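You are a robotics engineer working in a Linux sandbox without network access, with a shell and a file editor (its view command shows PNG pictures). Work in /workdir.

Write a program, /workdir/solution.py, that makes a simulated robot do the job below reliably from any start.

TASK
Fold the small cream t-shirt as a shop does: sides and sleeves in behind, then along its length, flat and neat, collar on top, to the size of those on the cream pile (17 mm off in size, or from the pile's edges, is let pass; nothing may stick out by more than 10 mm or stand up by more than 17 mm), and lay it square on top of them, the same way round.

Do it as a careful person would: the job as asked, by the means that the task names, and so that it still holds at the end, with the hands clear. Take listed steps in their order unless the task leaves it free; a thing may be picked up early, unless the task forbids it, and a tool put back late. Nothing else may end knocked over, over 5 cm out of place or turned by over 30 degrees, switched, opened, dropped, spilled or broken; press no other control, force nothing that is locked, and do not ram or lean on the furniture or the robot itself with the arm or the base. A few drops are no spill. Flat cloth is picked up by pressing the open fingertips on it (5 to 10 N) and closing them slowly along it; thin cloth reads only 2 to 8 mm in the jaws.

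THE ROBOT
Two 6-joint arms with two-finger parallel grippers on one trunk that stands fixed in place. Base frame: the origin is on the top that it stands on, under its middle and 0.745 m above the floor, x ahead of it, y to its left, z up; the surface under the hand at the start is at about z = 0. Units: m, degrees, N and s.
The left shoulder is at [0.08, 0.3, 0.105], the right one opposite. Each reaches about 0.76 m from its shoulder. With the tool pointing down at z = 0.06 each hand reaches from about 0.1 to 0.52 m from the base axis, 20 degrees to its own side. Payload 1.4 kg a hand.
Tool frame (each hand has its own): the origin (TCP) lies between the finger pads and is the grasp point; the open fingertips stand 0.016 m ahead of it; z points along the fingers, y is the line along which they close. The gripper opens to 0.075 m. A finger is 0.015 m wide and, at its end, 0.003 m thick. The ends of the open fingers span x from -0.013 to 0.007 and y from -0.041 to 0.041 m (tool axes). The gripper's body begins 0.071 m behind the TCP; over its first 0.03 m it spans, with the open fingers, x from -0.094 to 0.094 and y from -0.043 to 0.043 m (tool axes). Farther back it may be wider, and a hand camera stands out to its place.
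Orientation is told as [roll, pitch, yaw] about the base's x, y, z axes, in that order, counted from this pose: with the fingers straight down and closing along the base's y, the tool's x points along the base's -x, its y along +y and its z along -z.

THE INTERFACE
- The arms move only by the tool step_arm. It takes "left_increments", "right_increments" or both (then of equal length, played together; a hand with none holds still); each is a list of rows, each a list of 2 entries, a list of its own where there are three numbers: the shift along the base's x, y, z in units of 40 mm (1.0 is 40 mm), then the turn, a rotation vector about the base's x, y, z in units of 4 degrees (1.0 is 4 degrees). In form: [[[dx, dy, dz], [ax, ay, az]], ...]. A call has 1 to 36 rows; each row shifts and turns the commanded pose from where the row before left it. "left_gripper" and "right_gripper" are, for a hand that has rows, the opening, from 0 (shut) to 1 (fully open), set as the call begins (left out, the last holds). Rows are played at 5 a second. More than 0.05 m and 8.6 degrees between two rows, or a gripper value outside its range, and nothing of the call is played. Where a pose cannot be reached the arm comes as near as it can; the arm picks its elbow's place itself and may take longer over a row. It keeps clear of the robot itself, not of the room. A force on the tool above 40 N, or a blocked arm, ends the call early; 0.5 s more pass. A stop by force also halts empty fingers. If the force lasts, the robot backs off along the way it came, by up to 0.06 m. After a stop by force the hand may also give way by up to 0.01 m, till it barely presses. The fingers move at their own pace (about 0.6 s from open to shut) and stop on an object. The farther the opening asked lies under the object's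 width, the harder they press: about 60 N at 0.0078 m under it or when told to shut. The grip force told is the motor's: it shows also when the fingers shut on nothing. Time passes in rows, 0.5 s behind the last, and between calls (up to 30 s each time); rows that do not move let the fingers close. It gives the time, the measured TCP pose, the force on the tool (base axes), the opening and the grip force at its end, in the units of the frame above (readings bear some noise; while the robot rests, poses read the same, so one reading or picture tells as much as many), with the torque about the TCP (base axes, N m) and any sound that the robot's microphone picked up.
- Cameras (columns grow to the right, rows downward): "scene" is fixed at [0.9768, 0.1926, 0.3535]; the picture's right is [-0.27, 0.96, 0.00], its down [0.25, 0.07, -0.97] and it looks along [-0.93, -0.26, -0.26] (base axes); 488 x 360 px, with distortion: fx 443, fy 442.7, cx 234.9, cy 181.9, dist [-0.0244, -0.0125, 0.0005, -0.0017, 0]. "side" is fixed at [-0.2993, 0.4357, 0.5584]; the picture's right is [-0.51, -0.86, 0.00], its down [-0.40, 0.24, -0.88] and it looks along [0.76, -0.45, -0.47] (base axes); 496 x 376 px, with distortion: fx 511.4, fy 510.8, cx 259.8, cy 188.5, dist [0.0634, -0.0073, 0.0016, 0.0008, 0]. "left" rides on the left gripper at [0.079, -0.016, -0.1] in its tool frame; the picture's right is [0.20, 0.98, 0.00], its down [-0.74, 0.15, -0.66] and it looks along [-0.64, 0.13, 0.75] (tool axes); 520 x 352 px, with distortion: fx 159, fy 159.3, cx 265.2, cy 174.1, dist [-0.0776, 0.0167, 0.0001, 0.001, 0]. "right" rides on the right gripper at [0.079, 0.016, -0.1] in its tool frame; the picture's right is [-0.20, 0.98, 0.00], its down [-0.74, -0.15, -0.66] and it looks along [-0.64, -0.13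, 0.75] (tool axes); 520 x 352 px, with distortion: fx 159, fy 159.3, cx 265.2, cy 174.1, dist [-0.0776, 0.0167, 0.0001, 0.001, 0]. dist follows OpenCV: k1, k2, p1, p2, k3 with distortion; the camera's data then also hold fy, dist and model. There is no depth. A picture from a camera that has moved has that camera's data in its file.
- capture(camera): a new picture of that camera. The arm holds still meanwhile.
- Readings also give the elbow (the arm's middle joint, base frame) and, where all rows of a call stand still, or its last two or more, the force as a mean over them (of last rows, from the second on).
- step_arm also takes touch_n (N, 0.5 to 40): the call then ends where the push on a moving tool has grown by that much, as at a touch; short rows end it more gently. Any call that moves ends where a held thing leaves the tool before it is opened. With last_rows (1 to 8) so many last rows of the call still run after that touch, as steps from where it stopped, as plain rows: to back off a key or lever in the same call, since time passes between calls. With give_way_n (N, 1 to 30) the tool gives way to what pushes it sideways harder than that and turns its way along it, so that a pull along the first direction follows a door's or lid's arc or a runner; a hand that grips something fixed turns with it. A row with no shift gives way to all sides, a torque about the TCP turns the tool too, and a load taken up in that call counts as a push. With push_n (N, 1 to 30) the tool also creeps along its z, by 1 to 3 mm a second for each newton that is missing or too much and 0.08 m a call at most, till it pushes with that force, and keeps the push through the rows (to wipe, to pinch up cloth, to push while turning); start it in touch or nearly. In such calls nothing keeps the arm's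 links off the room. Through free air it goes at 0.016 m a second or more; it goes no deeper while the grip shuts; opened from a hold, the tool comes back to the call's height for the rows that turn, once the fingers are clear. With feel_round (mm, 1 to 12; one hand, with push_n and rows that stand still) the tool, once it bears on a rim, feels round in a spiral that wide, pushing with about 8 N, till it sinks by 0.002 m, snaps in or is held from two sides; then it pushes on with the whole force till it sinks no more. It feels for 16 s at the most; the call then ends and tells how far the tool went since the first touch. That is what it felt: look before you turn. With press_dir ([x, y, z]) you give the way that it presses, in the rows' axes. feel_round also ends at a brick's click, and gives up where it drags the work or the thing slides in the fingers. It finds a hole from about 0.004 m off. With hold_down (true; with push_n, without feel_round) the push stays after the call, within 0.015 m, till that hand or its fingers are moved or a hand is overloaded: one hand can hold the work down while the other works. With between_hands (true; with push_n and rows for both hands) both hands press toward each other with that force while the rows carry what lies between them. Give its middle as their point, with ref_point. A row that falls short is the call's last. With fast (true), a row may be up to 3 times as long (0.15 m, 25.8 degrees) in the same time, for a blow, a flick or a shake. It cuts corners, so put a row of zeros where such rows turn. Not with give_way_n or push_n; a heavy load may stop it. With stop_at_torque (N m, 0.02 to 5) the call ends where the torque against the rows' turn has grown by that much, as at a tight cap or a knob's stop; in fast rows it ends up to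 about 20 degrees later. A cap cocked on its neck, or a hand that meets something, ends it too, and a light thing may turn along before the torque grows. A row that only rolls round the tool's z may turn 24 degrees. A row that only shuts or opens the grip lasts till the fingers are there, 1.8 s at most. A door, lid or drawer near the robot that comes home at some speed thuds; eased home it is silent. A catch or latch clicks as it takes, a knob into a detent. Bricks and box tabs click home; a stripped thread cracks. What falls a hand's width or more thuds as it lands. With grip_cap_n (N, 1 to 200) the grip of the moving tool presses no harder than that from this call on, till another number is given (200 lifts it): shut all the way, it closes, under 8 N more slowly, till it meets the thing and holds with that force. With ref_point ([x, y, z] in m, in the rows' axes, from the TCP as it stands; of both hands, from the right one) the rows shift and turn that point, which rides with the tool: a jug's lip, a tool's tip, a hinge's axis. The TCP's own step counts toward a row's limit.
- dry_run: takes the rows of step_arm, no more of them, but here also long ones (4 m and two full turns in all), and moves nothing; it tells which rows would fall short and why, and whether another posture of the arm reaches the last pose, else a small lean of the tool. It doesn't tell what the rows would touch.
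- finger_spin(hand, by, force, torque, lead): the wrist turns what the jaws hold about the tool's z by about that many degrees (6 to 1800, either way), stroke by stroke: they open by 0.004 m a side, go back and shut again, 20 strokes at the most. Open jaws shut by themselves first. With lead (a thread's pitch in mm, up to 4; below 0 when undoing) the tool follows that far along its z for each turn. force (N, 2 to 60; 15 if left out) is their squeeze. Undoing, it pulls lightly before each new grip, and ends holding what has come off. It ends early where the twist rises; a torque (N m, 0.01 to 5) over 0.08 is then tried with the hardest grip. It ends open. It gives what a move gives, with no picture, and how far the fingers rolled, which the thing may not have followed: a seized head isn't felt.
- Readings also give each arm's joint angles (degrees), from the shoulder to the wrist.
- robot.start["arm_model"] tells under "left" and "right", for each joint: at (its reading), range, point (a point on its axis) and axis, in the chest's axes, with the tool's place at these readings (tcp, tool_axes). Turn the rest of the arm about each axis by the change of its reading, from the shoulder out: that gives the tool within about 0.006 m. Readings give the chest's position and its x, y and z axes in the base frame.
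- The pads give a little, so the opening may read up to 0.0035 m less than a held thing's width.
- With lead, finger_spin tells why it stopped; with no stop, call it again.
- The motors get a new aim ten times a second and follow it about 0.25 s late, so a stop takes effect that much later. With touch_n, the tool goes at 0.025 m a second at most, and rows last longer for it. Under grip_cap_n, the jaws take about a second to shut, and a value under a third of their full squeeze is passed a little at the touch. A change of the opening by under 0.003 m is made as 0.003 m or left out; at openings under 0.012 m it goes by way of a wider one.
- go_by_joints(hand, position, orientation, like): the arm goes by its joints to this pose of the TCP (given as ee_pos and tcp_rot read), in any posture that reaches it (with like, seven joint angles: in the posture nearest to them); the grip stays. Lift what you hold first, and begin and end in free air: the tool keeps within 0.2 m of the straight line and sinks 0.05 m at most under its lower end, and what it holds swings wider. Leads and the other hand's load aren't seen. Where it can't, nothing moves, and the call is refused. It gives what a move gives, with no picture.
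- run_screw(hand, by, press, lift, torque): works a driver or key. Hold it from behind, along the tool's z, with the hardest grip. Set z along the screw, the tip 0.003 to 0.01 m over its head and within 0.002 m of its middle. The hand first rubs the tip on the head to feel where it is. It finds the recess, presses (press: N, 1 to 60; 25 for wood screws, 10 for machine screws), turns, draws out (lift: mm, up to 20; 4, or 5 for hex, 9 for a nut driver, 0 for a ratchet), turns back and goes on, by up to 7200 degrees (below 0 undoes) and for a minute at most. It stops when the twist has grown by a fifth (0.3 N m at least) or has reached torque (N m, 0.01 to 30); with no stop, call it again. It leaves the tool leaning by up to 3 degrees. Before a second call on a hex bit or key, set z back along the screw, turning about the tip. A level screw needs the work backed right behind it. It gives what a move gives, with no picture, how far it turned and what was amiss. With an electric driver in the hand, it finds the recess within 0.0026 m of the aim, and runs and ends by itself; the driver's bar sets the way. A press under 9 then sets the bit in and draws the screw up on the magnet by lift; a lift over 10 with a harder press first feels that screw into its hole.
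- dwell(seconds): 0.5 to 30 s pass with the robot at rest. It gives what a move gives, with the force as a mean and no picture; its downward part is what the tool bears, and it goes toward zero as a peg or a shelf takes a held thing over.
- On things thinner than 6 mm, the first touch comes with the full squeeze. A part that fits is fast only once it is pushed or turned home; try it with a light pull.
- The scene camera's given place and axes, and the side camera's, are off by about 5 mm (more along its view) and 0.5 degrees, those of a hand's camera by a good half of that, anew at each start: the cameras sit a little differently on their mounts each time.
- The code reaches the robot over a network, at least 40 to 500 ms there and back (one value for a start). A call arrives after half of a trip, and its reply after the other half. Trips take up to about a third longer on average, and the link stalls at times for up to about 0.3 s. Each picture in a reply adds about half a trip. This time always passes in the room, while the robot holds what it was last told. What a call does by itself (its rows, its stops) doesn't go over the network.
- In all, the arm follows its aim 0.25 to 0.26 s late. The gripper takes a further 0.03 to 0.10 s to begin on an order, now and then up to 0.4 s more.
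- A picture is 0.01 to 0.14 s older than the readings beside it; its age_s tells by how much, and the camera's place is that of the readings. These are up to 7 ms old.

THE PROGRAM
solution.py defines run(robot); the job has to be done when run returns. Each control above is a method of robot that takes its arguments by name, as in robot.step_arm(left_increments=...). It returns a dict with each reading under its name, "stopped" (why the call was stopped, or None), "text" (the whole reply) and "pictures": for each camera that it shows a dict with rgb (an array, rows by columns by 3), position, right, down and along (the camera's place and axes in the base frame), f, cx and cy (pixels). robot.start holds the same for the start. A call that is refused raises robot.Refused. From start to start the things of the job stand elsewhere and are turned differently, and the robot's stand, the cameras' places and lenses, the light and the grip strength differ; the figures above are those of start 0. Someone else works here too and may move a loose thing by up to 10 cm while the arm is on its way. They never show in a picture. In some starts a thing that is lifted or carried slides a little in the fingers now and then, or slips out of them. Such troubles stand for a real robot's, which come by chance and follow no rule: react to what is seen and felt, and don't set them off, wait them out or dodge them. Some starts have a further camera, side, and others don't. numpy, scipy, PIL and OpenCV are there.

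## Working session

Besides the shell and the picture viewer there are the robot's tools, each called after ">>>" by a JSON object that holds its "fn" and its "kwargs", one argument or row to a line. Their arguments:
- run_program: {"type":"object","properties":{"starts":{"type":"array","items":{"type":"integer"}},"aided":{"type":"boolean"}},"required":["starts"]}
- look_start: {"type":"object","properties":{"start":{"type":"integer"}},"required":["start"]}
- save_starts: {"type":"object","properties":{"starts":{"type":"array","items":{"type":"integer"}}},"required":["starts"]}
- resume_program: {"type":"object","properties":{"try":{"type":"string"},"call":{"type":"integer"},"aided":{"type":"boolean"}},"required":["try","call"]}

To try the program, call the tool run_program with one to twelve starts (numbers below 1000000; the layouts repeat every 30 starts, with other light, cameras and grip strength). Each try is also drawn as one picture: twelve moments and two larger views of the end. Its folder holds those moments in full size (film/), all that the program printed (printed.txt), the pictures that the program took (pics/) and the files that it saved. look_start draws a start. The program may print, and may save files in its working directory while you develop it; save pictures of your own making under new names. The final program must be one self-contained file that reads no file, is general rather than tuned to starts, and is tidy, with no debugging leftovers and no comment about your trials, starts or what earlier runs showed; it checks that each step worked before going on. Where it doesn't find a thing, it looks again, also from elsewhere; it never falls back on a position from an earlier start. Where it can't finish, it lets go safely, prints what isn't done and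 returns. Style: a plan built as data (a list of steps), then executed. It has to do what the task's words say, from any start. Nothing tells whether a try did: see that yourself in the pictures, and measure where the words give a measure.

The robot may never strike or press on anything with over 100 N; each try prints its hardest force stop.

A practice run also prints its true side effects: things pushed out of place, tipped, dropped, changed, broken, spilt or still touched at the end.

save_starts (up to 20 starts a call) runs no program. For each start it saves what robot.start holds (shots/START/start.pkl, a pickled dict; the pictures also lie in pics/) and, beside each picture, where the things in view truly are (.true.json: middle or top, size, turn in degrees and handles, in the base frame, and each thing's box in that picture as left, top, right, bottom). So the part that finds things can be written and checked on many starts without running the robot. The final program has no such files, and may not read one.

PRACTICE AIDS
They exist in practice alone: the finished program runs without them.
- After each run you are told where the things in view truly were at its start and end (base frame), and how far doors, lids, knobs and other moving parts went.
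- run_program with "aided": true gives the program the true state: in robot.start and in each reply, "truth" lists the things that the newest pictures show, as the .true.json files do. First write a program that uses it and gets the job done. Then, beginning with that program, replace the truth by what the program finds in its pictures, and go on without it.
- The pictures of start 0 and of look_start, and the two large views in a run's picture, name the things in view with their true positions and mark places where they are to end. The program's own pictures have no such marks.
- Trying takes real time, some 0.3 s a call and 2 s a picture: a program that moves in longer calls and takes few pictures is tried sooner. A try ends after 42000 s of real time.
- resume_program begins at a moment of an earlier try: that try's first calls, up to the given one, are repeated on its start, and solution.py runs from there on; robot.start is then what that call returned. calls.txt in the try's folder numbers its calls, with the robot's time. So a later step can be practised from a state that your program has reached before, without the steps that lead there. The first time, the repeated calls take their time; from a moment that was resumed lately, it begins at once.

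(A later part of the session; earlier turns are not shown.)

```bash
cd /workdir && cat src/p2.py
```

```text
# -------------------------------------------------------------------- vision

class View:
    """A hand camera's picture, with its lens and its place."""

    FINGER_END = [(0.008, -0.001, 0.019), (0.008, 0.005, 0.019), (-0.014, -0.001, 0.019), (0.008, 0.01, -0.02),
                  (-0.03, -0.001, -0.02), (0.008, -0.001, -0.02)]
    FINGER_ROOT = FINGER_END[3:] + [(0.008, 0.03, -0.05), (0.0, 0.035, -0.075), (0.0, 0.0, -0.075), (-0.07, 0.0, -0.07)]
    BODY = [(x, y, z) for x in (0.0, -0.09) for y in (-0.05, 0.05) for z in (-0.056, -0.11)]

    def __init__(self, picture, side, q, tcp, tool, gap):
        self.side, self.q, self.tcp, self.tool, self.gap = side, q, tcp, tool, gap
        self.lens = picture
        self.read_axes = np.column_stack([picture[name] for name in ("right", "down", "along")])
        self.read_place = np.array(picture["position"], float)
        self.axes, self.place = self.read_axes, self.read_place
        logs = np.log(cv2.GaussianBlur(picture["rgb"].astype(np.float32), (0, 0), 0.8) + 4)
        self.light = logs[..., 1].copy()
        self.warmth = logs[..., 0] - logs[..., 2]
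        self.purple = logs[..., 2] - 1.5 * logs[..., 1] + 0.5 * logs[..., 0]
        self.clear = np.ones(self.light.shape, np.float32)
        parts = [np.array(self.BODY)] + [(np.array(part) + [0, gap / 2, 0]) * [1, sign, 1]
                                         for part in (self.FINGER_END, self.FINGER_ROOT) for sign in (1, -1)]
        for part in parts:
            cv2.fillConvexPoly(self.clear, cv2.convexHull(self.project(tcp + part @ tool.T).astype(np.int32)), 0)
        self.clear = cv2.erode(self.clear, np.ones((7, 7)), borderValue=0)
        self.obstacles, self.moves = np.zeros((0, 3)), None

    def project(self, points):
        local = (points - self.place) @ self.axes
        depth = np.maximum(local[..., 2], 1e-3)
        x, y = local[..., 0] / depth, local[..., 1] / depth
        k1, k2, p1, p2, _ = self.lens["dist"]
        r2 = np.minimum(x * x + y * y, 6.0)
        gain = 1 + k1 * r2 + k2 * r2 * r2
        column = self.lens["f"] * (x * gain + 2 * p1 * x * y + p2 * r2 * (1 + 2 * x * x / (x * x + y * y + 1e-9)))
        row = self.lens["fy"] * (y * gain + 2 * p2 * x * y + p1 * r2 * (1 + 2 * y * y / (x * x + y * y + 1e-9)))
        return np.clip(np.stack([column + self.lens["cx"], row + self.lens["cy"]], -1), -3000, 3000)

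    def slopes(self, points):
        """How the pixel of each point moves with the point: (points, 2, 3)."""
        return np.stack([self.project(points + 1e-4 * axis) - self.project(points) for axis in np.eye(3)], -1) / 1e-4

    def sample(self, image, pixels):
        """The image at these pixels; NaN outside the picture and on the hand."""
        at = [pixels[..., 1], pixels[..., 0]]
        clear = map_coordinates(self.clear, at, order=0) > 0
        return np.where(clear, map_coordinates(image, at, order=1), np.nan)

    def hidden(self, points):
        """Which points lie behind the other arm."""
        rays, offsets = unit(points - self.place), self.obstacles - self.place
        ahead = rays @ offsets.T
        aside = np.sqrt(np.maximum((offsets ** 2).sum(-1) - ahead ** 2, 0))
        return ((ahead > 0) & (aside < Arm.RADII[:len(offsets)] + 0.005)).any(-1)

    def from_above(self, image, points):
        """The image laid out on a grid of points."""
        return np.where(self.hidden(points), np.nan, self.sample(image, self.project(points)))

    def lens_shift(self):
        """How far the camera sits off its given place in tool axes, going by the fingertips; None if unclear."""
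        shifts = []
        for sign in (1, -1):
            end = self.tcp + self.tool @ [0.006, sign * (self.gap / 2 + 0.0015), 0.016]
            apex, root = self.project(np.array([end, end + self.tool @ [-0.002, sign * 0.001, -0.022]]))
            way = unit(apex - root)
            along, across = np.meshgrid(np.arange(-16, 9, 0.25), np.arange(-9, 9.1, 0.25), indexing="ij")
            pixels = apex + along[..., None] * way + across[..., None] * np.array([-way[1], way[0]])
            light = np.exp(map_coordinates(self.light, [pixels[..., 1], pixels[..., 0]], order=1))
            dark, bright = np.percentile(light[:16], 10), np.percentile(light[-16:], 10)
            finger = light < (dark + bright) / 2
            if bright < 1.6 * dark or finger[-4:].any():
                return None
            finger &= along > along[finger].max() - 4
            if np.ptp(across[finger]) > 8:
                return None
            miss = pixels[finger].mean(0) + 1.5 * way - apex
            shifts.append(-np.linalg.pinv(self.slopes(end[None])[0]) @ miss)
        return self.tool.T @ np.mean(shifts, 0)


def trace(corners, step=0.009):
    """Points along a row of corners, each with the normal to the right of the way."""
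    points, normals = [], []
    for first, second in zip(corners, corners[1:]):
        count = max(1, round(np.linalg.norm(second - first) / step))
        points += [first + (second - first) * (k + 0.5) / count for k in range(count)]
        normals += [unit(second - first)[::-1] * [1, -1]] * count
    return np.array(points), np.array(normals)


def both_halves(points, normals):
    return np.vstack([points, points * [-1, 1]]), np.vstack([normals, normals * [-1, 1]])


class Thing:
    """Something flat whose values begin with x, y and heading.

    Its own coordinates are (across, along); along runs from the collar toward the hem.
    """

    values = np.zeros(3)

    @property
    def along(self):
        return heading(self.values[2])

    @property
    def across(self):
        return np.cross(UP, self.along)

    def lay(self, flat, height, values=None):
        """Places in the room of points given in the thing's own coordinates."""
        x, y, angle = (self.values if values is None else values)[:3]
        flat, along = np.asarray(flat, float), heading(angle)
        places = [x, y, 0.0] + flat[..., :1] * np.cross(UP, along) + flat[..., 1:] * along
        return places + np.asarray(height)[..., None] * UP

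    def own(self, places):
        offset = places - self.lay([0, 0], 0.0)
        return np.stack([offset @ self.across, offset @ self.along], -1)

    def marks(self, view):
        """Points of the print in own coordinates, and the pixels where the view shows them."""
        return np.zeros((0, 2)), np.zeros((0, 2))


class Shirt(Thing):
    """The shirt. Further values: stretch, shear, bend, loft, and three for each side's folded edge."""

    LENGTH, HALF_BODY, HALF_SPAN = 0.434, 0.1664, 0.256
    PATTERN = np.array([(0, 0.001), (0.03, -0.002), (0.054, -0.012), (0.066, -0.001), (0.135, 0.0275), (0.165, 0.042),
                        (HALF_SPAN, 0.095), (0.202, 0.184), (0.166, 0.17), (HALF_BODY, LENGTH), (0, LENGTH)])
    PRINT = np.array([0.0, 0.15])
    PATCHES = np.array([(0, 0.122), (-0.034, 0.14), (0.034, 0.14), (-0.034, 0.172), (0.034, 0.172), (0, 0.16), (0, 0.22)])
    HEIGHT = 0.003
    SPREAD = np.array([0.04, 0.04, 0.12] + [0.0003] * 4 + [0.008] * 6)
    EDGE = {1: slice(7, 10), -1: slice(10, 13)}

    def __init__(self):
        self.values = np.zeros(len(self.SPREAD))
        self.folded, self.extent = [], self.LENGTH
        self.print_image = None
        self.retrace()

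    def edge(self, side, along, values=None):
        """How far the folded edge on that side lies from the middle line."""
        top, hem, bulge = (self.values if values is None else values)[self.EDGE[side]]
        share = along / self.LENGTH
        return top + (hem - top) * share + 4 * bulge * share * (1 - share)

    def retrace(self):
        flat, normals = both_halves(*trace(self.PATTERN))
        owner = np.zeros(len(flat))
        for side in self.folded:
            keep = side * flat[:, 0] < 0.078
            along = np.arange(0.025, self.LENGTH - 0.01, 0.009)
            flat = np.vstack([flat[keep], np.column_stack([0 * along, along])])
            normals = np.vstack([normals[keep], np.tile([side, 0], (len(along), 1))])
            owner = np.r_[owner[keep], np.full(len(along), side)]
        keep = flat[:, 1] <= self.extent
        self.flat, self.normals, self.owner = flat[keep], normals[keep], owner[keep]
        self.roughness = np.where(self.owner != 0, 0.003, 0.002 if self.folded else 0.0012)

    def warp(self, flat, height, values=None):
        values = self.values if values is None else values
        stretch, shear, bend = values[3:6]
        across, along = np.moveaxis(np.asarray(flat, float), -1, 0)
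        middle = along - self.LENGTH / 2
        bent = [across + bend * middle ** 2, along + stretch * middle + across * (shear - 2 * bend * middle)]
        return self.lay(np.stack(bent, -1), height, values)

    def outline(self, values=None):
        flat = self.flat.copy()
        for side in self.folded:
            flat[self.owner == side, 0] = side * self.edge(side, flat[self.owner == side, 1], values)
        return self.warp(flat, np.where(self.owner != 0, 0.006, self.HEIGHT + 0.001 * len(self.folded)), values)

    def facing(self, view):
        return np.ones(len(self.flat), bool)

    def on_print(self, flat, values=None):
        return self.warp(flat, self.HEIGHT + (self.values if values is None else values)[6], values)

    def print_in(self, view):
        """The chest as the view shows it, one pixel to the millimetre."""
        grid = np.stack(np.meshgrid(np.arange(-80, 81), np.arange(75, 266)), -1) / 1000
        return view.from_above(view.light, self.on_print(grid)).astype(np.float32)

    def marks(self, view):
        found, half, reach = [], 16, 9
        if self.print_image is not None:
            seen = self.print_in(view)
            for patch in self.PATCHES:
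                column, row = np.round(patch * 1000).astype(int) + [80, -75]
                known, window = (image[row - size:row + size + 1, column - size:column + size + 1]
                                 for image, size in ((self.print_image, half), (seen, half + reach)))
                if np.isnan(known).any() or np.isnan(window).mean() > 0.1:
                    continue
                scores = cv2.matchTemplate(np.nan_to_num(window, nan=np.nanmedian(window)), known, cv2.TM_CCOEFF_NORMED)
                weights = np.maximum(scores - scores.max() + 0.04, 0)
                shift = np.array([(weights * index).sum() for index in np.indices(scores.shape)[::-1]]) / weights.sum()
                if scores.max() > 0.72 and np.abs(shift - reach).max() < reach - 1.5:
                    found.append((patch, view.project(self.on_print(patch + (shift - reach) / 1000))))
        return np.array(found).reshape(-1, 2, 2).transpose(1, 0, 2)


class Pile(Thing):
    """The top shirt of the pile. Further values: its height."""

    WIDTH, LENGTH = 0.189, 0.229
    PATTERN = np.array([(0, -0.102), (0.03, -0.104), (0.054, -0.111), (0.066, -0.103), (0.091, -0.095), (0.092, 0.1),
                        (0.08, 0.112), (0, 0.112)])
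    PRINT = np.array([0.0, 0.048])
    HEIGHT = 0.029
    SPREAD = np.array([0.04, 0.04, 0.12, 0.002])

    def __init__(self):
        self.values = np.zeros(len(self.SPREAD))
        self.flat, self.normals = both_halves(*trace(self.PATTERN))
        self.roughness = np.full(len(self.flat), 0.003)

    @property
    def top(self):
        return self.HEIGHT + self.values[3] + 0.013

    def outline(self, values=None):
        return self.lay(self.flat, self.HEIGHT + (self.values if values is None else values)[3], values)

    def facing(self, view):
        """The edges behind which the camera sees the table and not the shirt below."""
        return ((self.flat - self.own(view.place)) * self.normals).sum(-1) > 0.3 * (view.place[2] - self.HEIGHT)

    def distance(self, places):
        beyond = np.abs(self.own(places)) - [self.WIDTH / 2, self.LENGTH / 2]
        beyond = np.concatenate([beyond, places[..., 2:] - self.top], -1)
        return np.linalg.norm(np.maximum(beyond, 0), axis=-1) + np.minimum(beyond.max(-1), 0)


def search(thing, views, avoid=None):
    """The x, y and heading at which the thing's outline and print best match the views, and the score."""
    cell = 0.005
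    grid = np.stack(np.meshgrid(np.arange(-0.1, 0.9, cell), np.arange(-0.7, 0.7, cell), indexing="ij"), -1)
    places = np.concatenate([grid, np.full(grid.shape[:2] + (1,), thing.HEIGHT)], -1)
    layers = []
    for view in views:
        warmth, purple = (view.from_above(image, places) for image in (view.warmth, view.purple))
        slope = np.stack(np.gradient(cv2.GaussianBlur(warmth, (5, 5), 1.0)), -1)
        slope /= np.maximum(np.linalg.norm(slope, axis=-1, keepdims=True), 0.06)
        spot = np.clip((purple - np.nanpercentile(purple, 70)) / 0.15 - 0.5, 0, 1)
        layers.append(np.nan_to_num(np.dstack([slope, spot])))
    evidence = cv2.GaussianBlur(np.sum(layers, 0), (0, 0), 1.5) * 3
    evidence[..., :2] /= np.maximum(np.linalg.norm(evidence[..., :2], axis=-1, keepdims=True), 1)
    evidence[..., 2] = cv2.blur(np.minimum(evidence[..., 2], 1), (15, 15))
    if avoid is not None:
        evidence[np.linalg.norm(places - avoid, axis=-1) < 0.1, 2] = -1
    spectra = np.fft.rfft2(evidence, axes=(0, 1))
    flat = thing.own(thing.outline())
    best, middle = (-np.inf, None), (grid[..., 0] > 0.05) & (np.abs(grid[..., 1]) < 0.55)
    for angle in np.radians(np.arange(0, 360, 4)):
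        pose = (0.0, 0.0, angle)
        cells = np.round(thing.lay(np.vstack([flat, thing.PRINT]), 0.0, pose)[:, :2] / cell).astype(int)
        stencil = np.zeros(evidence.shape)
        stencil[cells[:-1, 0], cells[:-1, 1], :2] = thing.lay(thing.normals, 0.0, pose)[:, :2] / len(flat)
        stencil[cells[-1, 0], cells[-1, 1], 2] = 0.6
        scores = np.fft.irfft2((spectra * np.fft.rfft2(stencil, axes=(0, 1)).conj()).sum(-1), evidence.shape[:2])
        scores *= middle
        if scores.max() > best[0]:
            best = (scores.max(), np.r_[grid[np.unravel_index(scores.argmax(), scores.shape)], angle])
    return best[1], best[0]


class World:
    """Kalman estimate of the flaws in the arms' readings and of where the shirt and the pile are."""

    TWIST_SPREADS = [(0.018, 0.013)] + [(0.002, 0.002)] * 5 + [(0.005, 0.004)]
    ANGLE_SPREADS = np.radians([0.7, 1.7, 1.5, 2.7, 1.3, 2.0, 0.0])
    PASSING = np.radians(0.2)
    SHAKE = np.array([0.002] * 3 + [0.0006] * 3)

    def __init__(self, arms):
        self.arms = dict(zip(SIDES, arms))
        self.shirt, self.pile = Shirt(), Pile()
        blocks = [self.flaw_covariance(arm) for arm in arms]
        blocks += [np.diag(spread ** 2) for spread in (Shirt.SPREAD, Pile.SPREAD, self.SHAKE)]
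        ends = np.cumsum([len(block) for block in blocks])
        names = (*SIDES, self.shirt, self.pile, "shake")
        self.slots = {name: np.arange(end - len(block), end) for name, end, block in zip(names, ends, blocks)}
        self.mean, self.cov = np.zeros(ends[-1]), block_diag(*blocks)
        self.last_q = {side: self.arms[side].rest for side in SIDES}
        self.random = np.random.default_rng(0)

    def flaw_covariance(self, arm):
        blocks = []
        for axis, angle, (tilt, shift) in zip([*arm.axes, UP], self.ANGLE_SPREADS, self.TWIST_SPREADS):
            blocks += [tilt ** 2 * np.eye(3) + angle ** 2 * np.outer(axis, axis), shift ** 2 * np.eye(3)]
        return block_diag(*blocks, self.PASSING ** 2 * np.eye(6))

    def adopt(self, mean):
        self.mean = mean
        for thing in (self.shirt, self.pile):
            thing.values = mean[self.slots[thing]]

    def forget(self, slots, values, spread):
        """Set these values anew, unrelated to all else."""
        self.cov[slots, :] = self.cov[:, slots] = 0
        self.cov[slots, slots] = np.square(spread)
        self.mean[slots] = values
        self.adopt(self.mean)

    def true_arm(self, side, nudge=0.0):
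        return self.arms[side].flawed(self.mean[self.slots[side]] + nudge)

    def correction(self, side, q):
        """The turn and shift that take the hand from where it is read to where it truly is."""
        read, true = self.arms[side].chain(q), self.true_arm(side).chain(q)
        rot = true[1] @ read[1].T
        return rot, true[0] - rot @ read[0]

    def camera_moves(self, view):
        """How the view's camera turns and shifts with the state: (6, state)."""
        tcp, tool = self.true_arm(view.side).chain(view.q)[:2]
        slots, moves = self.slots[view.side], np.zeros((6, len(self.mean)))
        for slot, nudge in zip(slots, 1e-5 * np.eye(len(slots))):
            moved, turned = self.true_arm(view.side, nudge).chain(view.q)[:2]
            swing = turn_between(tool, turned)
            moves[:, slot] = np.r_[swing, moved - tcp + np.cross(swing, view.place - tcp)] / 1e-5
        moves[:, self.slots["shake"]] = np.eye(6)
        return moves

    def drift(self, side, q):
        """Let the passing errors fade by how far the arm has moved."""
        kept = 0.97 * np.exp(-np.linalg.norm(q - self.last_q[side]) / 0.8)
        slots = self.slots[side][-6:]
        self.mean[slots] *= kept
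        self.cov[slots, :] *= kept
        self.cov[:, slots] *= kept
        self.cov[slots, slots] += (1 - kept ** 2) * self.PASSING ** 2
        self.last_q[side] = q

    def settle(self, view):
        """Put the view's camera where the estimate has it."""
        rot, shift = self.correction(view.side, view.q)
        shake = self.mean[self.slots["shake"]]
        view.axes = turn(shake[:3]) @ rot @ view.read_axes
        view.place = rot @ view.read_place + shift + shake[3:]

    def sensitivity(self, view, thing, locate):
        """The pixels of the points locate(values), their slopes, and how they move with the state."""
        points = locate(thing.values)
        moves = np.zeros(points.shape + (len(self.mean),))
        for slot, nudge in zip(self.slots[thing], 1e-5 * np.eye(len(thing.values))):
            moves[..., slot] = (locate(thing.values + nudge) - points) / 1e-5
        moves -= np.cross(np.eye(3), points[:, None] - view.place).transpose(0, 2, 1) @ view.moves[:3] + view.moves[3:]
        slopes = view.slopes(points)
        return view.project(points), slopes, slopes @ moves

    def edges(self, view, thing, offsets):
        """For the outline points in view: the step in colour at offsets across the edge, and how the edge moves."""
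        pixels, slopes, moves = self.sensitivity(view, thing, thing.outline)
        outward = thing.normals[:, :1] * thing.across + thing.normals[:, 1:] * thing.along
        tangent = np.einsum("nij,nj->ni", slopes, np.cross(UP, outward))
        normal = unit(tangent[:, ::-1] * [1, -1] + 1e-9)
        scale = np.einsum("ni,nij,nj->n", normal, slopes, outward)
        normal *= np.sign(scale)[:, None]
        outer, inner = (view.sample(view.warmth, pixels[:, None] + (offsets[:, None] + side) * normal[:, None])
                        for side in (1.5, -1.5))
        steps = outer - inner
        seen = ~np.isnan(steps[:, np.abs(offsets) <= 2]).any(1) & thing.facing(view) & ~view.hidden(thing.outline())
        seen &= np.abs(scale) > 120
        noise = 1.6 * np.hypot(0.45, np.abs(scale) * thing.roughness)
        return np.nan_to_num(steps[seen]), np.einsum("ni,nij->nj", normal, moves)[seen], noise[seen], seen

    def rough_fit(self, view, things):
        """Move the estimate to the best of many drawn guesses, narrowing the draw round by round."""
        offsets = np.arange(-40.0, 41.0)
        parts = [self.edges(view, thing, offsets) for thing in things]
        steps, moves = (np.vstack([part[i] for part in parts]) for i in (0, 1))
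        if len(steps) < 10:
            return
        root = np.linalg.cholesky(self.cov + 1e-12 * np.eye(len(self.cov)))
        basis = np.linalg.svd(moves @ root, full_matrices=False)[2][:9].T
        moves, centre, spread = moves @ root @ basis, np.zeros(9), 1.3 * np.eye(9)
        for blur in (4.0, 3.0, 2.0, 1.5, 1.0):
            response = cv2.GaussianBlur(np.clip(steps, 0, 0.3), (0, 1), blur) * blur
            draws = centre + self.random.standard_normal((2500, 9)) @ spread.T
            where = np.clip(np.round(draws @ moves.T).astype(int) + 40, 0, 80)
            scores = response[np.arange(len(steps)), where].sum(1) - 0.05 * (draws ** 2).sum(1)
            elite = draws[np.argsort(scores)[-60:]]
            centre, spread = elite[-20:].mean(0), np.linalg.cholesky(1.5 * np.cov(elite.T) + 1e-6 * np.eye(9))
        self.adopt(self.mean + root @ basis @ centre)

    def observe(self, view, things):
        """Fit the view to the things. Returns, for each, the share of its outline in view that was matched."""
        self.drift(view.side, view.q)
        self.forget(self.slots["shake"], 0.0, self.SHAKE)
        prior, information = self.mean.copy(), np.linalg.inv(self.cov + 1e-12 * np.eye(len(self.cov)))
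        self.settle(view)
        view.moves = self.camera_moves(view)
        self.rough_fit(view, things)
        for reach in (7, 5, 4, 4):
            self.settle(view)
            offsets = np.arange(-reach, reach + 0.1, 0.25)
            rows, misses, shares = [], [], []
            for thing in things:
                steps, moves, noise, _ = self.edges(view, thing, offsets)
                peaks = steps.max(1, initial=0)
                weights = np.maximum(steps - 0.65 * peaks[:, None], 0) + 1e-9
                miss, found = weights @ offsets / weights.sum(1) / noise, peaks > 0.1
                rows.append((moves / noise[:, None])[found])
                misses.append(miss[found])
                shares.append((found & (np.abs(miss) < 1.3)).sum() / len(miss) if len(miss) >= 12 else np.nan)
                flat, shown = thing.marks(view)
                if len(flat):
                    pixels, slopes, moves = self.sensitivity(view, thing, lambda values: thing.on_print(flat, values))
                    noise = np.hypot(0.4, 0.001 * np.linalg.norm(slopes, axis=-1))
                    rows.append((moves / noise[..., None]).reshape(-1, len(prior)))
                    misses.append(((shown - pixels) / noise).ravel())
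            rows, misses, step = np.vstack(rows), np.concatenate(misses), np.zeros(len(prior))
            for _ in range(4):
                weighted = rows.T / (1 + (misses - rows @ step) ** 2)
                step = np.linalg.solve(information + weighted @ rows, weighted @ misses + information @ (prior - self.mean))
            self.adopt(self.mean + step)
        self.settle(view)
        if any(share < 0.5 for share in shares):
            self.adopt(prior)
        else:
            self.cov = np.linalg.inv(information + weighted @ rows)
        return shares
```

```bash
cd /workdir && cat src/p3.py
```

```text
# -------------------------------------------------------------------- motion

class Rig:
    """Moves the arms along joint paths, always onward from where they are read to be."""

    TRAIL = np.radians([0.3, 0.8, 0.95, 0.75, 0.6, 0.55])
    ROW_TIME, MOST_ROWS = 0.2, 36
    ROW_UNITS, LONGEST_ROW = np.array([0.04, np.radians(4)]), np.array([0.048, np.radians(8.3)])

    def __init__(self, robot):
        self.robot = robot
        self.arms = [Arm(robot.start, side) for side in SIDES]
        self.trailing = np.zeros((2, 6))
        self.read(robot.start)
        self.mounts, self.lens_shifts = {}, {side: [] for side in SIDES}
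        for side, (tcp, tool) in zip(SIDES, self.poses):
            picture = robot.start["pictures"].get(side) or robot.capture(camera=side)["pictures"][side]
            axes = np.column_stack([picture[name] for name in ("right", "down", "along")])
            self.mounts[side] = tool.T @ (picture["position"] - tcp), tool.T @ axes

    def read(self, reply):
        self.reply = reply
        self.poses = [(np.array(reply[side + "_ee_pos"]),
                       Rotation.from_euler("xyz", reply[side + "_tcp_rot"], degrees=True).as_matrix() @ TOOL_DOWN)
                      for side in SIDES]
        self.q = np.array([arm.angles_for(*pose, np.radians(reply[side + "_joint angles"])[Arm.JOINTS])
                           for side, arm, pose in zip(SIDES, self.arms, self.poses)])
        self.gaps = np.array([reply[side + "_finger_gap"] for side in SIDES])

    def play(self, rows, opening=None, **options):
        """Play {side: rows of (shift in m, turn in rad)}; opening is the gap in m. False if it was cut short."""
        steps = np.array(list(rows.values()), float)
        parts = (np.linalg.norm(steps, axis=-1) / self.LONGEST_ROW).max((0, 2)).astype(int) + 1
        steps = np.repeat(steps / parts[:, None, None], parts, 1) / self.ROW_UNITS[:, None]
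        for first in range(0, steps.shape[1], self.MOST_ROWS):
            call = dict(options)
            for side, own in zip(rows, steps):
                call[side + "_increments"] = own[first:first + self.MOST_ROWS].tolist()
                if opening is not None:
                    call[side + "_gripper"] = min(1.0, opening / FULL_GAP)
            self.read(self.robot.step_arm(**call))
            if self.reply["stopped"] or "out of reach" in self.reply["text"]:
                return False
        return True

    def hold(self, count, sides=SIDES, **options):
        return self.play({side: np.zeros((count, 2, 3)) for side in sides}, **options)

    def rise(self, height, sides=SIDES):
        """Straight up, which also takes back the depth that a push has left in the command."""
        before = self.q
        self.play({side: [[height / 3 * UP, np.zeros(3)]] * 3 for side in sides})
        self.trailing = np.where(np.abs(self.q - before) > 0.002, np.sign(self.q - before), self.trailing)

    def follow(self, path, speed=0.2, settle=0, **options):
        """Go through the postures of path, easing in and out and leading each joint by its friction."""
        path = np.concatenate([[self.q], path])
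        tcps = np.stack([arm.chain(path[:, k])[0] for k, arm in enumerate(self.arms)], 1)
        times = np.maximum(np.linalg.norm(np.diff(tcps, axis=0), axis=-1).max(1) / speed,
                           np.abs(np.diff(path, axis=0)).max((1, 2)) / 0.6)
        times = np.r_[0, np.cumsum(times + 1e-3)]
        pace = np.convolve(np.ones(int(np.ceil(times[-1] / self.ROW_TIME))), [1, 1])
        moments = np.r_[0, np.cumsum(pace) / pace.sum() * times[-1], [times[-1]] * settle]
        postures = np.apply_along_axis(lambda angles: np.interp(moments, times, angles), 0, path)
        commands = [postures[0] + self.TRAIL * self.trailing]
        for posture, change in zip(postures[1:], np.diff(postures, axis=0)):
            self.trailing = np.clip(self.trailing + change / 0.002, -1, 1)
            commands.append(posture + self.TRAIL * self.trailing)
        rows = {}
        for k, (side, arm) in enumerate(zip(SIDES, self.arms)):
            tcp, tool = arm.chain(np.array(commands)[:, k])[:2]
            rows[side] = np.stack([np.diff(tcp, axis=0), turn_between(tool[:-1], tool[1:])], 1)
        return self.play(rows, **options)

    def view(self, side):
        k = SIDES.index(side)
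        picture = self.robot.capture(camera=side)["pictures"][side]
        offset, axes = self.mounts[side]
        tool = np.column_stack([picture[name] for name in ("right", "down", "along")]) @ axes.T
        tool = Rotation.from_matrix(tool).as_matrix()
        tcp = picture["position"] - tool @ offset
        view = View(picture, side, self.arms[k].angles_for(tcp, tool, self.q[k]), tcp, tool, self.gaps[k])
        shift = view.lens_shift() if view.gap > 0.02 else None
        if shift is not None:
            self.lens_shifts[side].append(shift)
        if self.lens_shifts[side]:
            view.read_place += tool @ np.median(self.lens_shifts[side], 0)
        view.obstacles = self.arms[1 - k].balls(self.arms[1 - k].chain(self.q[1 - k]))
        return view


# --------------------------------------------------------------------- folds

# A place to pinch, the line of the fold through it, the way out over the folded edge, and the fingers' point there.
Spot = namedtuple("Spot", "place ridge outward point", defaults=[FINGERTIP])


class SideFold:
    """How the two hands fold one side of the shirt in behind."""

    OPENING, THINNEST, TWIST, UPRIGHT, PINCH_LEAN = 0.045, 0.0024, 0.3, 0.6, 0
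    ALONG, ACROSS, LIFTS = (0.04, 0.405), (0.09, 0.08), (0.175, 0.12)
    LEAN = 30

    def __init__(self, shirt, side, hands, edge=None):
        """hands are those for the collar and the hem; edge is a line (y at x = 0.4, slope) to draw the fold to."""
        self.shirt, self.side, self.hands, self.edge = shirt, side, hands, edge

    def spots(self):
        shirt = self.shirt
        places = shirt.warp(np.column_stack([self.side * np.array(self.ACROSS), self.ALONG]), 0.003)
        return {hand: Spot(place, shirt.along, self.side * shirt.across) for hand, place in zip(self.hands, places)}

    def ends(self, spots):
        """Where the pinched places come to lie."""
        if self.edge is None:
            return spots
        places = np.array([spots[hand].place for hand in self.hands])
        middle, (_, ridge, outward, _) = places.mean(0), spots[self.hands[0]]
        y, slope = self.edge
        distance = max(0.0, (y + slope * (middle[0] - 0.4) - middle[1]) / outward[1])
        swing = turn(UP * np.clip(np.arctan(slope) - np.arctan(ridge[1] / ridge[0]), -2 * distance, 2 * distance))
        return {hand: Spot(middle + distance * outward + swing @ (place - middle), swing @ ridge, swing @ outward,
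                           spots[hand].point)
                for hand, place in zip(self.hands, places)}

    def waypoints(self, spots):
        """Up and inward till the side hangs, then down and outward over it."""
        def raised(share, **options):
            return {hand: grip_goal(spots[hand].place + share * lift * (UP - spots[hand].outward), *spots[hand][1:], **options)
                    for hand, lift in zip(self.hands, self.LIFTS)}

        laid = {hand: grip_goal(spot.place + 0.012 * UP, *spot[1:], self.LEAN) for hand, spot in self.ends(spots).items()}
        return [raised(0.5, slack=0.008), raised(1.0, slack=0.004), raised(0.55, slack=0.004),
                raised(0.15, slack=0.003, lean=self.LEAN / 2), laid]


class CrossHold:
    """How the two hands hold the strip side by side, on a line across it."""

    OPENING, THINNEST, TWIST, UPRIGHT, PINCH_LEAN = 0.05, 0.004, 0.05, 0.25, 0
    INSET, STRETCH, APART = 0.027, 0.003, 0.012
    # Where the line lies, and whether the hem (1) or the collar (-1) is outward of it.
    LINE, OUTWARD = 0.0, 1
    # The fingers' way: distance outward, height, lean and slack.
    WAY = ()

    def __init__(self, shirt):
        self.shirt = shirt

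    def spots(self):
        shirt = self.shirt
        collar, middle, hem = (shirt.warp([(shirt.edge(1, along) - shirt.edge(-1, along)) / 2, along], 0.008)
                               for along in (0.02, self.LINE, Shirt.LENGTH - 0.02))
        way = unit(hem - collar)
        half = (shirt.edge(1, self.LINE) + shirt.edge(-1, self.LINE)) / 2 - self.INSET
        ridge = np.cross(UP, way) * np.sign(way[0])
        return {side: Spot(middle + sign * half * ridge, ridge, self.OUTWARD * way) for side, sign in zip(SIDES, (1, -1))}

    def pair(self, spots, middle, ridge, outward, **options):
        half = np.linalg.norm(spots["left"].place - spots["right"].place) / 2 + self.STRETCH
        return {side: grip_goal(middle + sign * half * ridge, ridge, outward, spots[side].point, **options)
                for side, sign in zip(SIDES, (1, -1))}

    def waypoints(self, spots):
        start, (_, ridge, outward, _) = (spots["left"].place + spots["right"].place) / 2 * [1, 1, 0], spots["left"]
        return [self.pair(spots, start + distance * outward + height * UP, ridge, outward, lean=lean, slack=slack)
                for distance, height, lean, slack in self.WAY]


class HemTuck(CrossHold):
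    """Turns the hem in behind, lifting so little that the collar half stays flat on the table."""

    LINE = 0.32
    WAY = ((-0.035, 0.055, 0, 0.005), (-0.07, 0.11, 0, 0.003), (-0.05, 0.1, 5, 0.003), (-0.02, 0.082, 10, 0.003),
           (0.015, 0.05, 20, 0.003), (0.04, 0.02, 25, 0.002))


class HalfFold(CrossHold):
    """Draws the middle of the strip on over the tucked hem, so that the fold rolls up to the fingers."""

    LINE = 0.212
    WAY = ((0.02, 0.06, 0, 0.005), (0.07, 0.11, 0, 0.004), (0.115, 0.125, 0, 0.004), (0.165, 0.11, 0, 0.004),
           (0.21, 0.06, 10, 0.003), (0.24, 0.02, 25, 0.002))


class Transfer:
    """Carries the folded shirt by its sides at the shoulders, which holds all its layers, and lays it on the pile."""

    OPENING, THINNEST, TWIST, UPRIGHT, PINCH_LEAN = 0.05, 0.004, 0.4, 0.3, 12
    LINE, INSET, STRETCH = 0.045, 0.017, 0.002
    LIFT = ((0.05, 0.1, 0.008), (0.1, 0.2, 0.01))
    # The way down on to the pile: distance still to go, height and slack.
    SWEEP = ((0.175, 0.2, 0.006), (0.17, 0.16, 0.004), (0.115, 0.125, 0.004), (0.05, 0.08, 0.003), (0.008, 0.045, 0.002),
             (0.0, 0.018, 0.0015))

    def __init__(self, shirt, pile):
        self.shirt, self.pile = shirt, pile

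    def spots(self):
        shirt, left = self.shirt, int(np.sign(self.shirt.across[1]))
        return {hand: Spot(shirt.warp([side * (shirt.edge(side, self.LINE) - self.INSET), self.LINE], 0.008),
                           shirt.along, side * shirt.across) for hand, side in zip(SIDES, (left, -left))}

    def waypoints(self, spots):
        pile, along = self.pile, spots["left"].ridge
        start = (spots["left"].place + spots["right"].place) / 2 * [1, 1, 0]
        half = np.linalg.norm(spots["left"].place - spots["right"].place) / 2 + self.STRETCH

        def pair(middle, way, slack):
            left = np.cross(UP, way) * np.sign(along[0])
            return {hand: grip_goal(middle + sign * half * left, way, sign * left, spots[hand].point, 25, slack, level=0.6)
                    for hand, sign in zip(SIDES, (1, -1))}

        end = pile.lay([0, Pile.PATTERN[0, 1] + self.LINE], pile.top)
        lift = [start + distance * along + height * UP for distance, height, _ in self.LIFT]
        sweep = [end + rest * pile.along + height * UP for rest, height, _ in self.SWEEP]
        between = (lift[-1] + sweep[0]) / 2 * [1, 1, 0] + (sweep[0][2] + 0.008) * UP
        return ([pair(place, along, row[2]) for place, row in zip(lift, self.LIFT)]
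                + [pair(between, unit(along + pile.along), np.array([0.03, 0.03, 0.006]))]
                + [pair(place, pile.along, row[2]) for place, row in zip(sweep, self.SWEEP)])


def whole_way(fold, height=0.0):
    """The waypoints of a fold, from the open fingers at that height over its spots."""
    spots = fold.spots()
    down = {side: grip_goal(spot.place + height * UP, *spot[1:], fold.PINCH_LEAN, slack=0.0007, level=0.015, square=0.12,
                            upright=fold.UPRIGHT) for side, spot in spots.items()}
    return [down] + fold.waypoints(spots)


# ----------------------------------------------------------------------- job

class Job:
    """The steps of the job."""

    PRESS = 7.0
    BERTHS = (0.0, 0.01, 0.02)
    EDGE, SLOPE = 0.05, -0.15

    def __init__(self, robot):
        self.rig = Rig(robot)
        self.world = World(self.rig.arms)
        self.planner = Planner(self.rig.arms)
        self.shirt, self.pile = self.world.shirt, self.world.pile

    def hands(self):
        """Where the TCPs truly are, and the tools' axes."""
        return [arm.chain(q)[:2] for arm, q in zip(self.planner.true_arms, self.rig.q)]

    def tips(self):
        return np.array([tcp + tool @ FINGERTIP for tcp, tool in self.hands()])

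    def travel(self, posture, **options):
        """Through free air to a posture, with a wider berth each time that the way is cut short."""
        for berth in self.BERTHS:
            self.planner.wariness = berth + 0.008
            way = self.planner.transit(self.rig.q, posture, berth / self.BERTHS[-1])
            self.planner.wariness = 0.0
            if self.rig.follow(way, speed=0.22, settle=1, **options):
                return
        raise Failed("the arms found no free way")

    def carry(self, fold, waypoints, postures, count, **options):
        """Go through the first count of the waypoints, the cloth taut between the hands. Returns what is left."""
        for berth in self.BERTHS:
            self.planner.wariness = berth
            postures = self.planner.solve([{}] + waypoints, np.concatenate([[self.rig.q], postures]), fixed=[0],
                                          twist=fold.TWIST)[0]
            self.planner.wariness = 0.0
            if self.rig.follow(postures[1:count + 1], **options):
                return waypoints[count:], postures[count + 1:]
            halfway = (postures[:count] + postures[1:count + 1]) / 2
            passed = np.abs(halfway - self.rig.q).sum((1, 2)).argmin()
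            waypoints, postures, count = waypoints[passed:], postures[passed + 1:], count - passed
        return waypoints[count:], postures[count:]

    def fit(self, views, things):
        shares = [self.world.observe(view, things) for view in views]
        self.planner.true_arms = [self.world.true_arm(side) for side in SIDES]
        return np.array(shares)

    def look(self, things):
        return self.fit([self.rig.view(side) for side in SIDES], things)

    def look_from(self, goals):
        self.planner.wariness = 0.01
        posture = self.planner.best([goals], near=self.rig.q)[0][0]
        self.travel(posture, opening=FULL_GAP)
        return [self.rig.view(side) for side in SIDES]

    def survey(self):
        views = []
        for left, right in ((0.3, -0.08), (0.08, -0.3)):
            views += self.look_from({side: look_goal(np.array([0.34, y, 0.0]), 0.33, TOOL_X)
                                     for side, y in zip(SIDES, (left, right))})
        pose, _ = search(self.shirt, views)
        self.world.forget(self.world.slots[self.shirt][:3], pose, Shirt.SPREAD[:3])
        self.fit(views, [self.shirt])
        pose, _ = search(self.pile, views, self.shirt.on_print(Shirt.PRINT))
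        self.world.forget(self.world.slots[self.pile][:3], pose, Pile.SPREAD[:3])
        self.keep_clear_of_pile()
        near, far = SIDES[::1 if pose[1] > 0 else -1]
        views = self.look_from({near: look_goal(self.pile.lay([0, 0], 0.0), 0.27, self.pile.across),
                                far: look_goal(self.shirt.lay(Shirt.PRINT, 0.0), 0.22, self.shirt.across)})
        self.fit(views, [self.shirt, self.pile])
        self.shirt.print_image = self.shirt.print_in(views[SIDES.index(far)])

    def keep_clear_of_pile(self):
        """The pile is an obstacle, and the room is not taken to go on much beyond it."""
        reach = self.pile.outline()[:, 1]
        self.planner.pile = self.pile
        self.planner.bounds = [min(-0.43, reach.min() - 0.04), max(0.43, reach.max() + 0.04)]

    def pinch(self, fold, postures):
        """Pinch up the cloth at the fold's spots. Returns the spots as they were met, and the postures to go on."""
        def over(height):
            postures[:] = self.planner.solve(whole_way(fold, height), postures, twist=fold.TWIST)[0]
            return postures[0].copy()

        self.travel(over(0.05), opening=fold.OPENING)
        self.look([self.shirt])
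        for height in (0.025, 0.008):
            self.rig.follow([over(height)], speed=0.06, settle=1)
            self.look([self.shirt])
        for _ in range(3):
            spots = fold.spots()
            if max(abs((tip - spots[side].place) @ spots[side].outward) for side, tip in zip(SIDES, self.tips())) < 0.002:
                break
            self.rig.follow([over(0.025), over(0.008)], speed=0.06, settle=1)
            self.look([self.shirt])
        self.rig.hold(8, push_n=self.PRESS, press_dir=[0, 0, -1])
        self.look([self.shirt])
        met = fold.spots()
        for side, (tcp, tool) in zip(SIDES, self.hands()):
            corner = min(TIP_CORNERS, key=lambda point: tool[2] @ point)
            met[side] = met[side]._replace(place=np.r_[(tcp + tool @ corner)[:2], met[side].place[2]], point=corner)
        before = self.tips()
        self.rig.hold(6, push_n=self.PRESS, press_dir=[0, 0, -1], opening=0.0)
        for side, slide in zip(SIDES, self.tips() - before):
            met[side] = met[side]._replace(place=met[side].place + 0.5 * slide * [1, 1, 0])
        self.rig.rise(0.022)
        return met, postures[1:]

    def fold_side(self, next_to_pile):
        shirt, toward = self.shirt, np.sign(self.pile.values[1])
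        side = int(np.sign(shirt.across[1]) * toward * (1 if next_to_pile else -1))
        edge = (toward * min(self.EDGE, np.abs(self.pile.outline()[:, 1]).min() - 0.07), toward * self.SLOPE)
        folds = [SideFold(shirt, side, hands, edge if next_to_pile else None) for hands in (SIDES, SIDES[::-1])]
        fold, postures, _ = min(((fold, *self.planner.best(whole_way(fold), fold.TWIST)) for fold in folds), key=lambda plan: plan[2])
        spots, postures = self.pinch(fold, postures)
        rest = self.carry(fold, fold.waypoints(spots), postures, 2, speed=0.12, settle=1)
        self.carry(fold, *rest, 3, speed=0.1)
        ends = fold.ends(spots)
        self.let_go(ends["left"].outward)
        self.note_fold(fold, spots, ends)

    def note_fold(self, fold, spots, ends):
        """Tell the estimate what the fold should have done, then look at what it did."""
        shirt, world, side = self.shirt, self.world, fold.side
        flat = shirt.own(np.array([spots[hand].place for hand in fold.hands]))
        ends = np.array([ends[hand].place + (fold.OPENING / 2 - 0.003) * ends[hand].outward for hand in fold.hands])
        way, own_way = ends[1] - ends[0], flat[1] - flat[0]
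        angle = np.arctan2(way[1], way[0]) - np.arctan2(own_way[0], own_way[1])
        origin = ends[0] - shirt.lay(flat[0], 0.0, (0.0, 0.0, angle))
        slots = world.slots[shirt]
        world.forget(slots[:7], [*origin[:2], angle, 0, 0, 0, 0.003 * (len(shirt.folded) + 1)],
                     [0.015, 0.015, 0.04, 0.006, 0.015, 0.04, 0.003])
        line = np.polyfit(flat[:, 1], side * flat[:, 0], 1)
        shirt.folded.append(side)
        world.forget(slots[Shirt.EDGE[side]], [*np.polyval(line, [0, Shirt.LENGTH]), 0.0], [0.008, 0.008, 0.005])
        for other in shirt.folded[:-1]:
            world.forget(slots[Shirt.EDGE[other]], shirt.values[Shirt.EDGE[other]], [0.008, 0.008, 0.005])
        shirt.retrace()
        self.look_over_shirt()

    def look_over_shirt(self):
        shirt = self.shirt
        sign = np.sign(shirt.across[1])
        views = self.look_from({side: look_goal(shirt.lay([way * sign * 0.1, shirt.extent / 2], 0.0), 0.27, shirt.along)
                                for side, way in zip(SIDES, (1, -1))})
        return self.fit(views, [shirt])

    def let_go(self, outward):
        """Open a little and draw the fingers off the fold, outward and up."""
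        self.rig.hold(3, opening=0.028)
        tips, chains = self.tips(), self.hands()
        waypoints = [{side: Goal(FINGERTIP, tip - back * chain[1][:, 2] + rise * UP + 0.008 * outward, 0.004,
                                 [(TOOL_Z, axis, chain[1][:, 2] @ axis, 0.15) for axis in np.eye(3)]
                                 + [(TOOL_Y, chain[1][:, 0], 0.0, 0.1)])
                      for side, tip, chain in zip(SIDES, tips, chains)} for back, rise in ((0.03, 0.004), (0.04, 0.04))]
        self.rig.follow(self.planner.solve(waypoints, np.array([self.rig.q] * 2))[0], speed=0.08)

    def fold_across(self, kind):
        fold, shirt = kind(self.shirt), self.shirt
        self.planner.apart = fold.APART
        spots, postures = self.pinch(fold, self.planner.best(whole_way(fold), fold.TWIST)[0])
        rest = self.carry(fold, fold.waypoints(spots), postures, 2, speed=0.08)
        self.carry(fold, *rest, len(rest[0]), speed=0.08, settle=1)
        outward = spots["left"].outward
        self.let_go(outward)
        slots = self.world.slots[shirt]
        shift = fold.WAY[-1][0] * outward[:2]
        self.world.forget(slots[:3], shirt.values[:3] + [*shift, 0], [0.015, 0.015, 0.04])
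        shirt.extent = fold.LINE - 0.03
        shirt.retrace()
        self.look_over_shirt()

    def check_pile(self):
        """Look at the pile from the very postures in which the shirt will be laid on it."""
        postures = self.planner.best(whole_way(Transfer(self.shirt, self.pile)), Transfer.TWIST)[0]
        for index in (5, 6):
            self.travel(postures[index], opening=FULL_GAP)
            self.look([self.pile])
        self.keep_clear_of_pile()

    def take_up(self):
        fold = Transfer(self.shirt, self.pile)
        self.held = self.pinch(fold, self.planner.best(whole_way(fold), fold.TWIST)[0])

    def lay_on_pile(self):
        fold, (spots, postures) = Transfer(self.shirt, self.pile), self.held
        rest = self.carry(fold, fold.waypoints(spots), postures, 2, speed=0.1, settle=1)
        rest = self.carry(fold, *rest, 2, speed=0.1, settle=3)
        rest = self.carry(fold, *rest, 4, speed=0.08)
        self.carry(fold, *rest, 1, speed=0.05, settle=1)
        self.rig.hold(3, opening=0.04)
        self.rig.rise(0.06)

    def inspect(self):
        near, far = SIDES[::1 if self.pile.values[1] > 0 else -1]
        self.look_from({near: look_goal(self.pile.lay([0, 0], 0.0), 0.33, self.pile.across),
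                        far: look_goal(np.array([0.34, -0.2 * np.sign(self.pile.values[1]), 0.0]), 0.33, TOOL_Y)})


PLAN = [
    ("find the shirt and the pile", Job.survey, {}),
    ("fold the side next to the pile in behind", Job.fold_side, {"next_to_pile": True}),
    ("fold the other side in behind", Job.fold_side, {"next_to_pile": False}),
    ("turn the hem in behind", Job.fold_across, {"kind": HemTuck}),
    ("fold the shirt in half along its length", Job.fold_across, {"kind": HalfFold}),
    ("look at the pile again", Job.check_pile, {}),
    ("take the shirt up by its shoulders", Job.take_up, {}),
    ("lay the shirt on the pile", Job.lay_on_pile, {}),
    ("check the result", Job.inspect, {}),
]


def run(robot):
    job = Job(robot)
    for index, (name, step, arguments) in enumerate(PLAN):
        step(job, **arguments)
```

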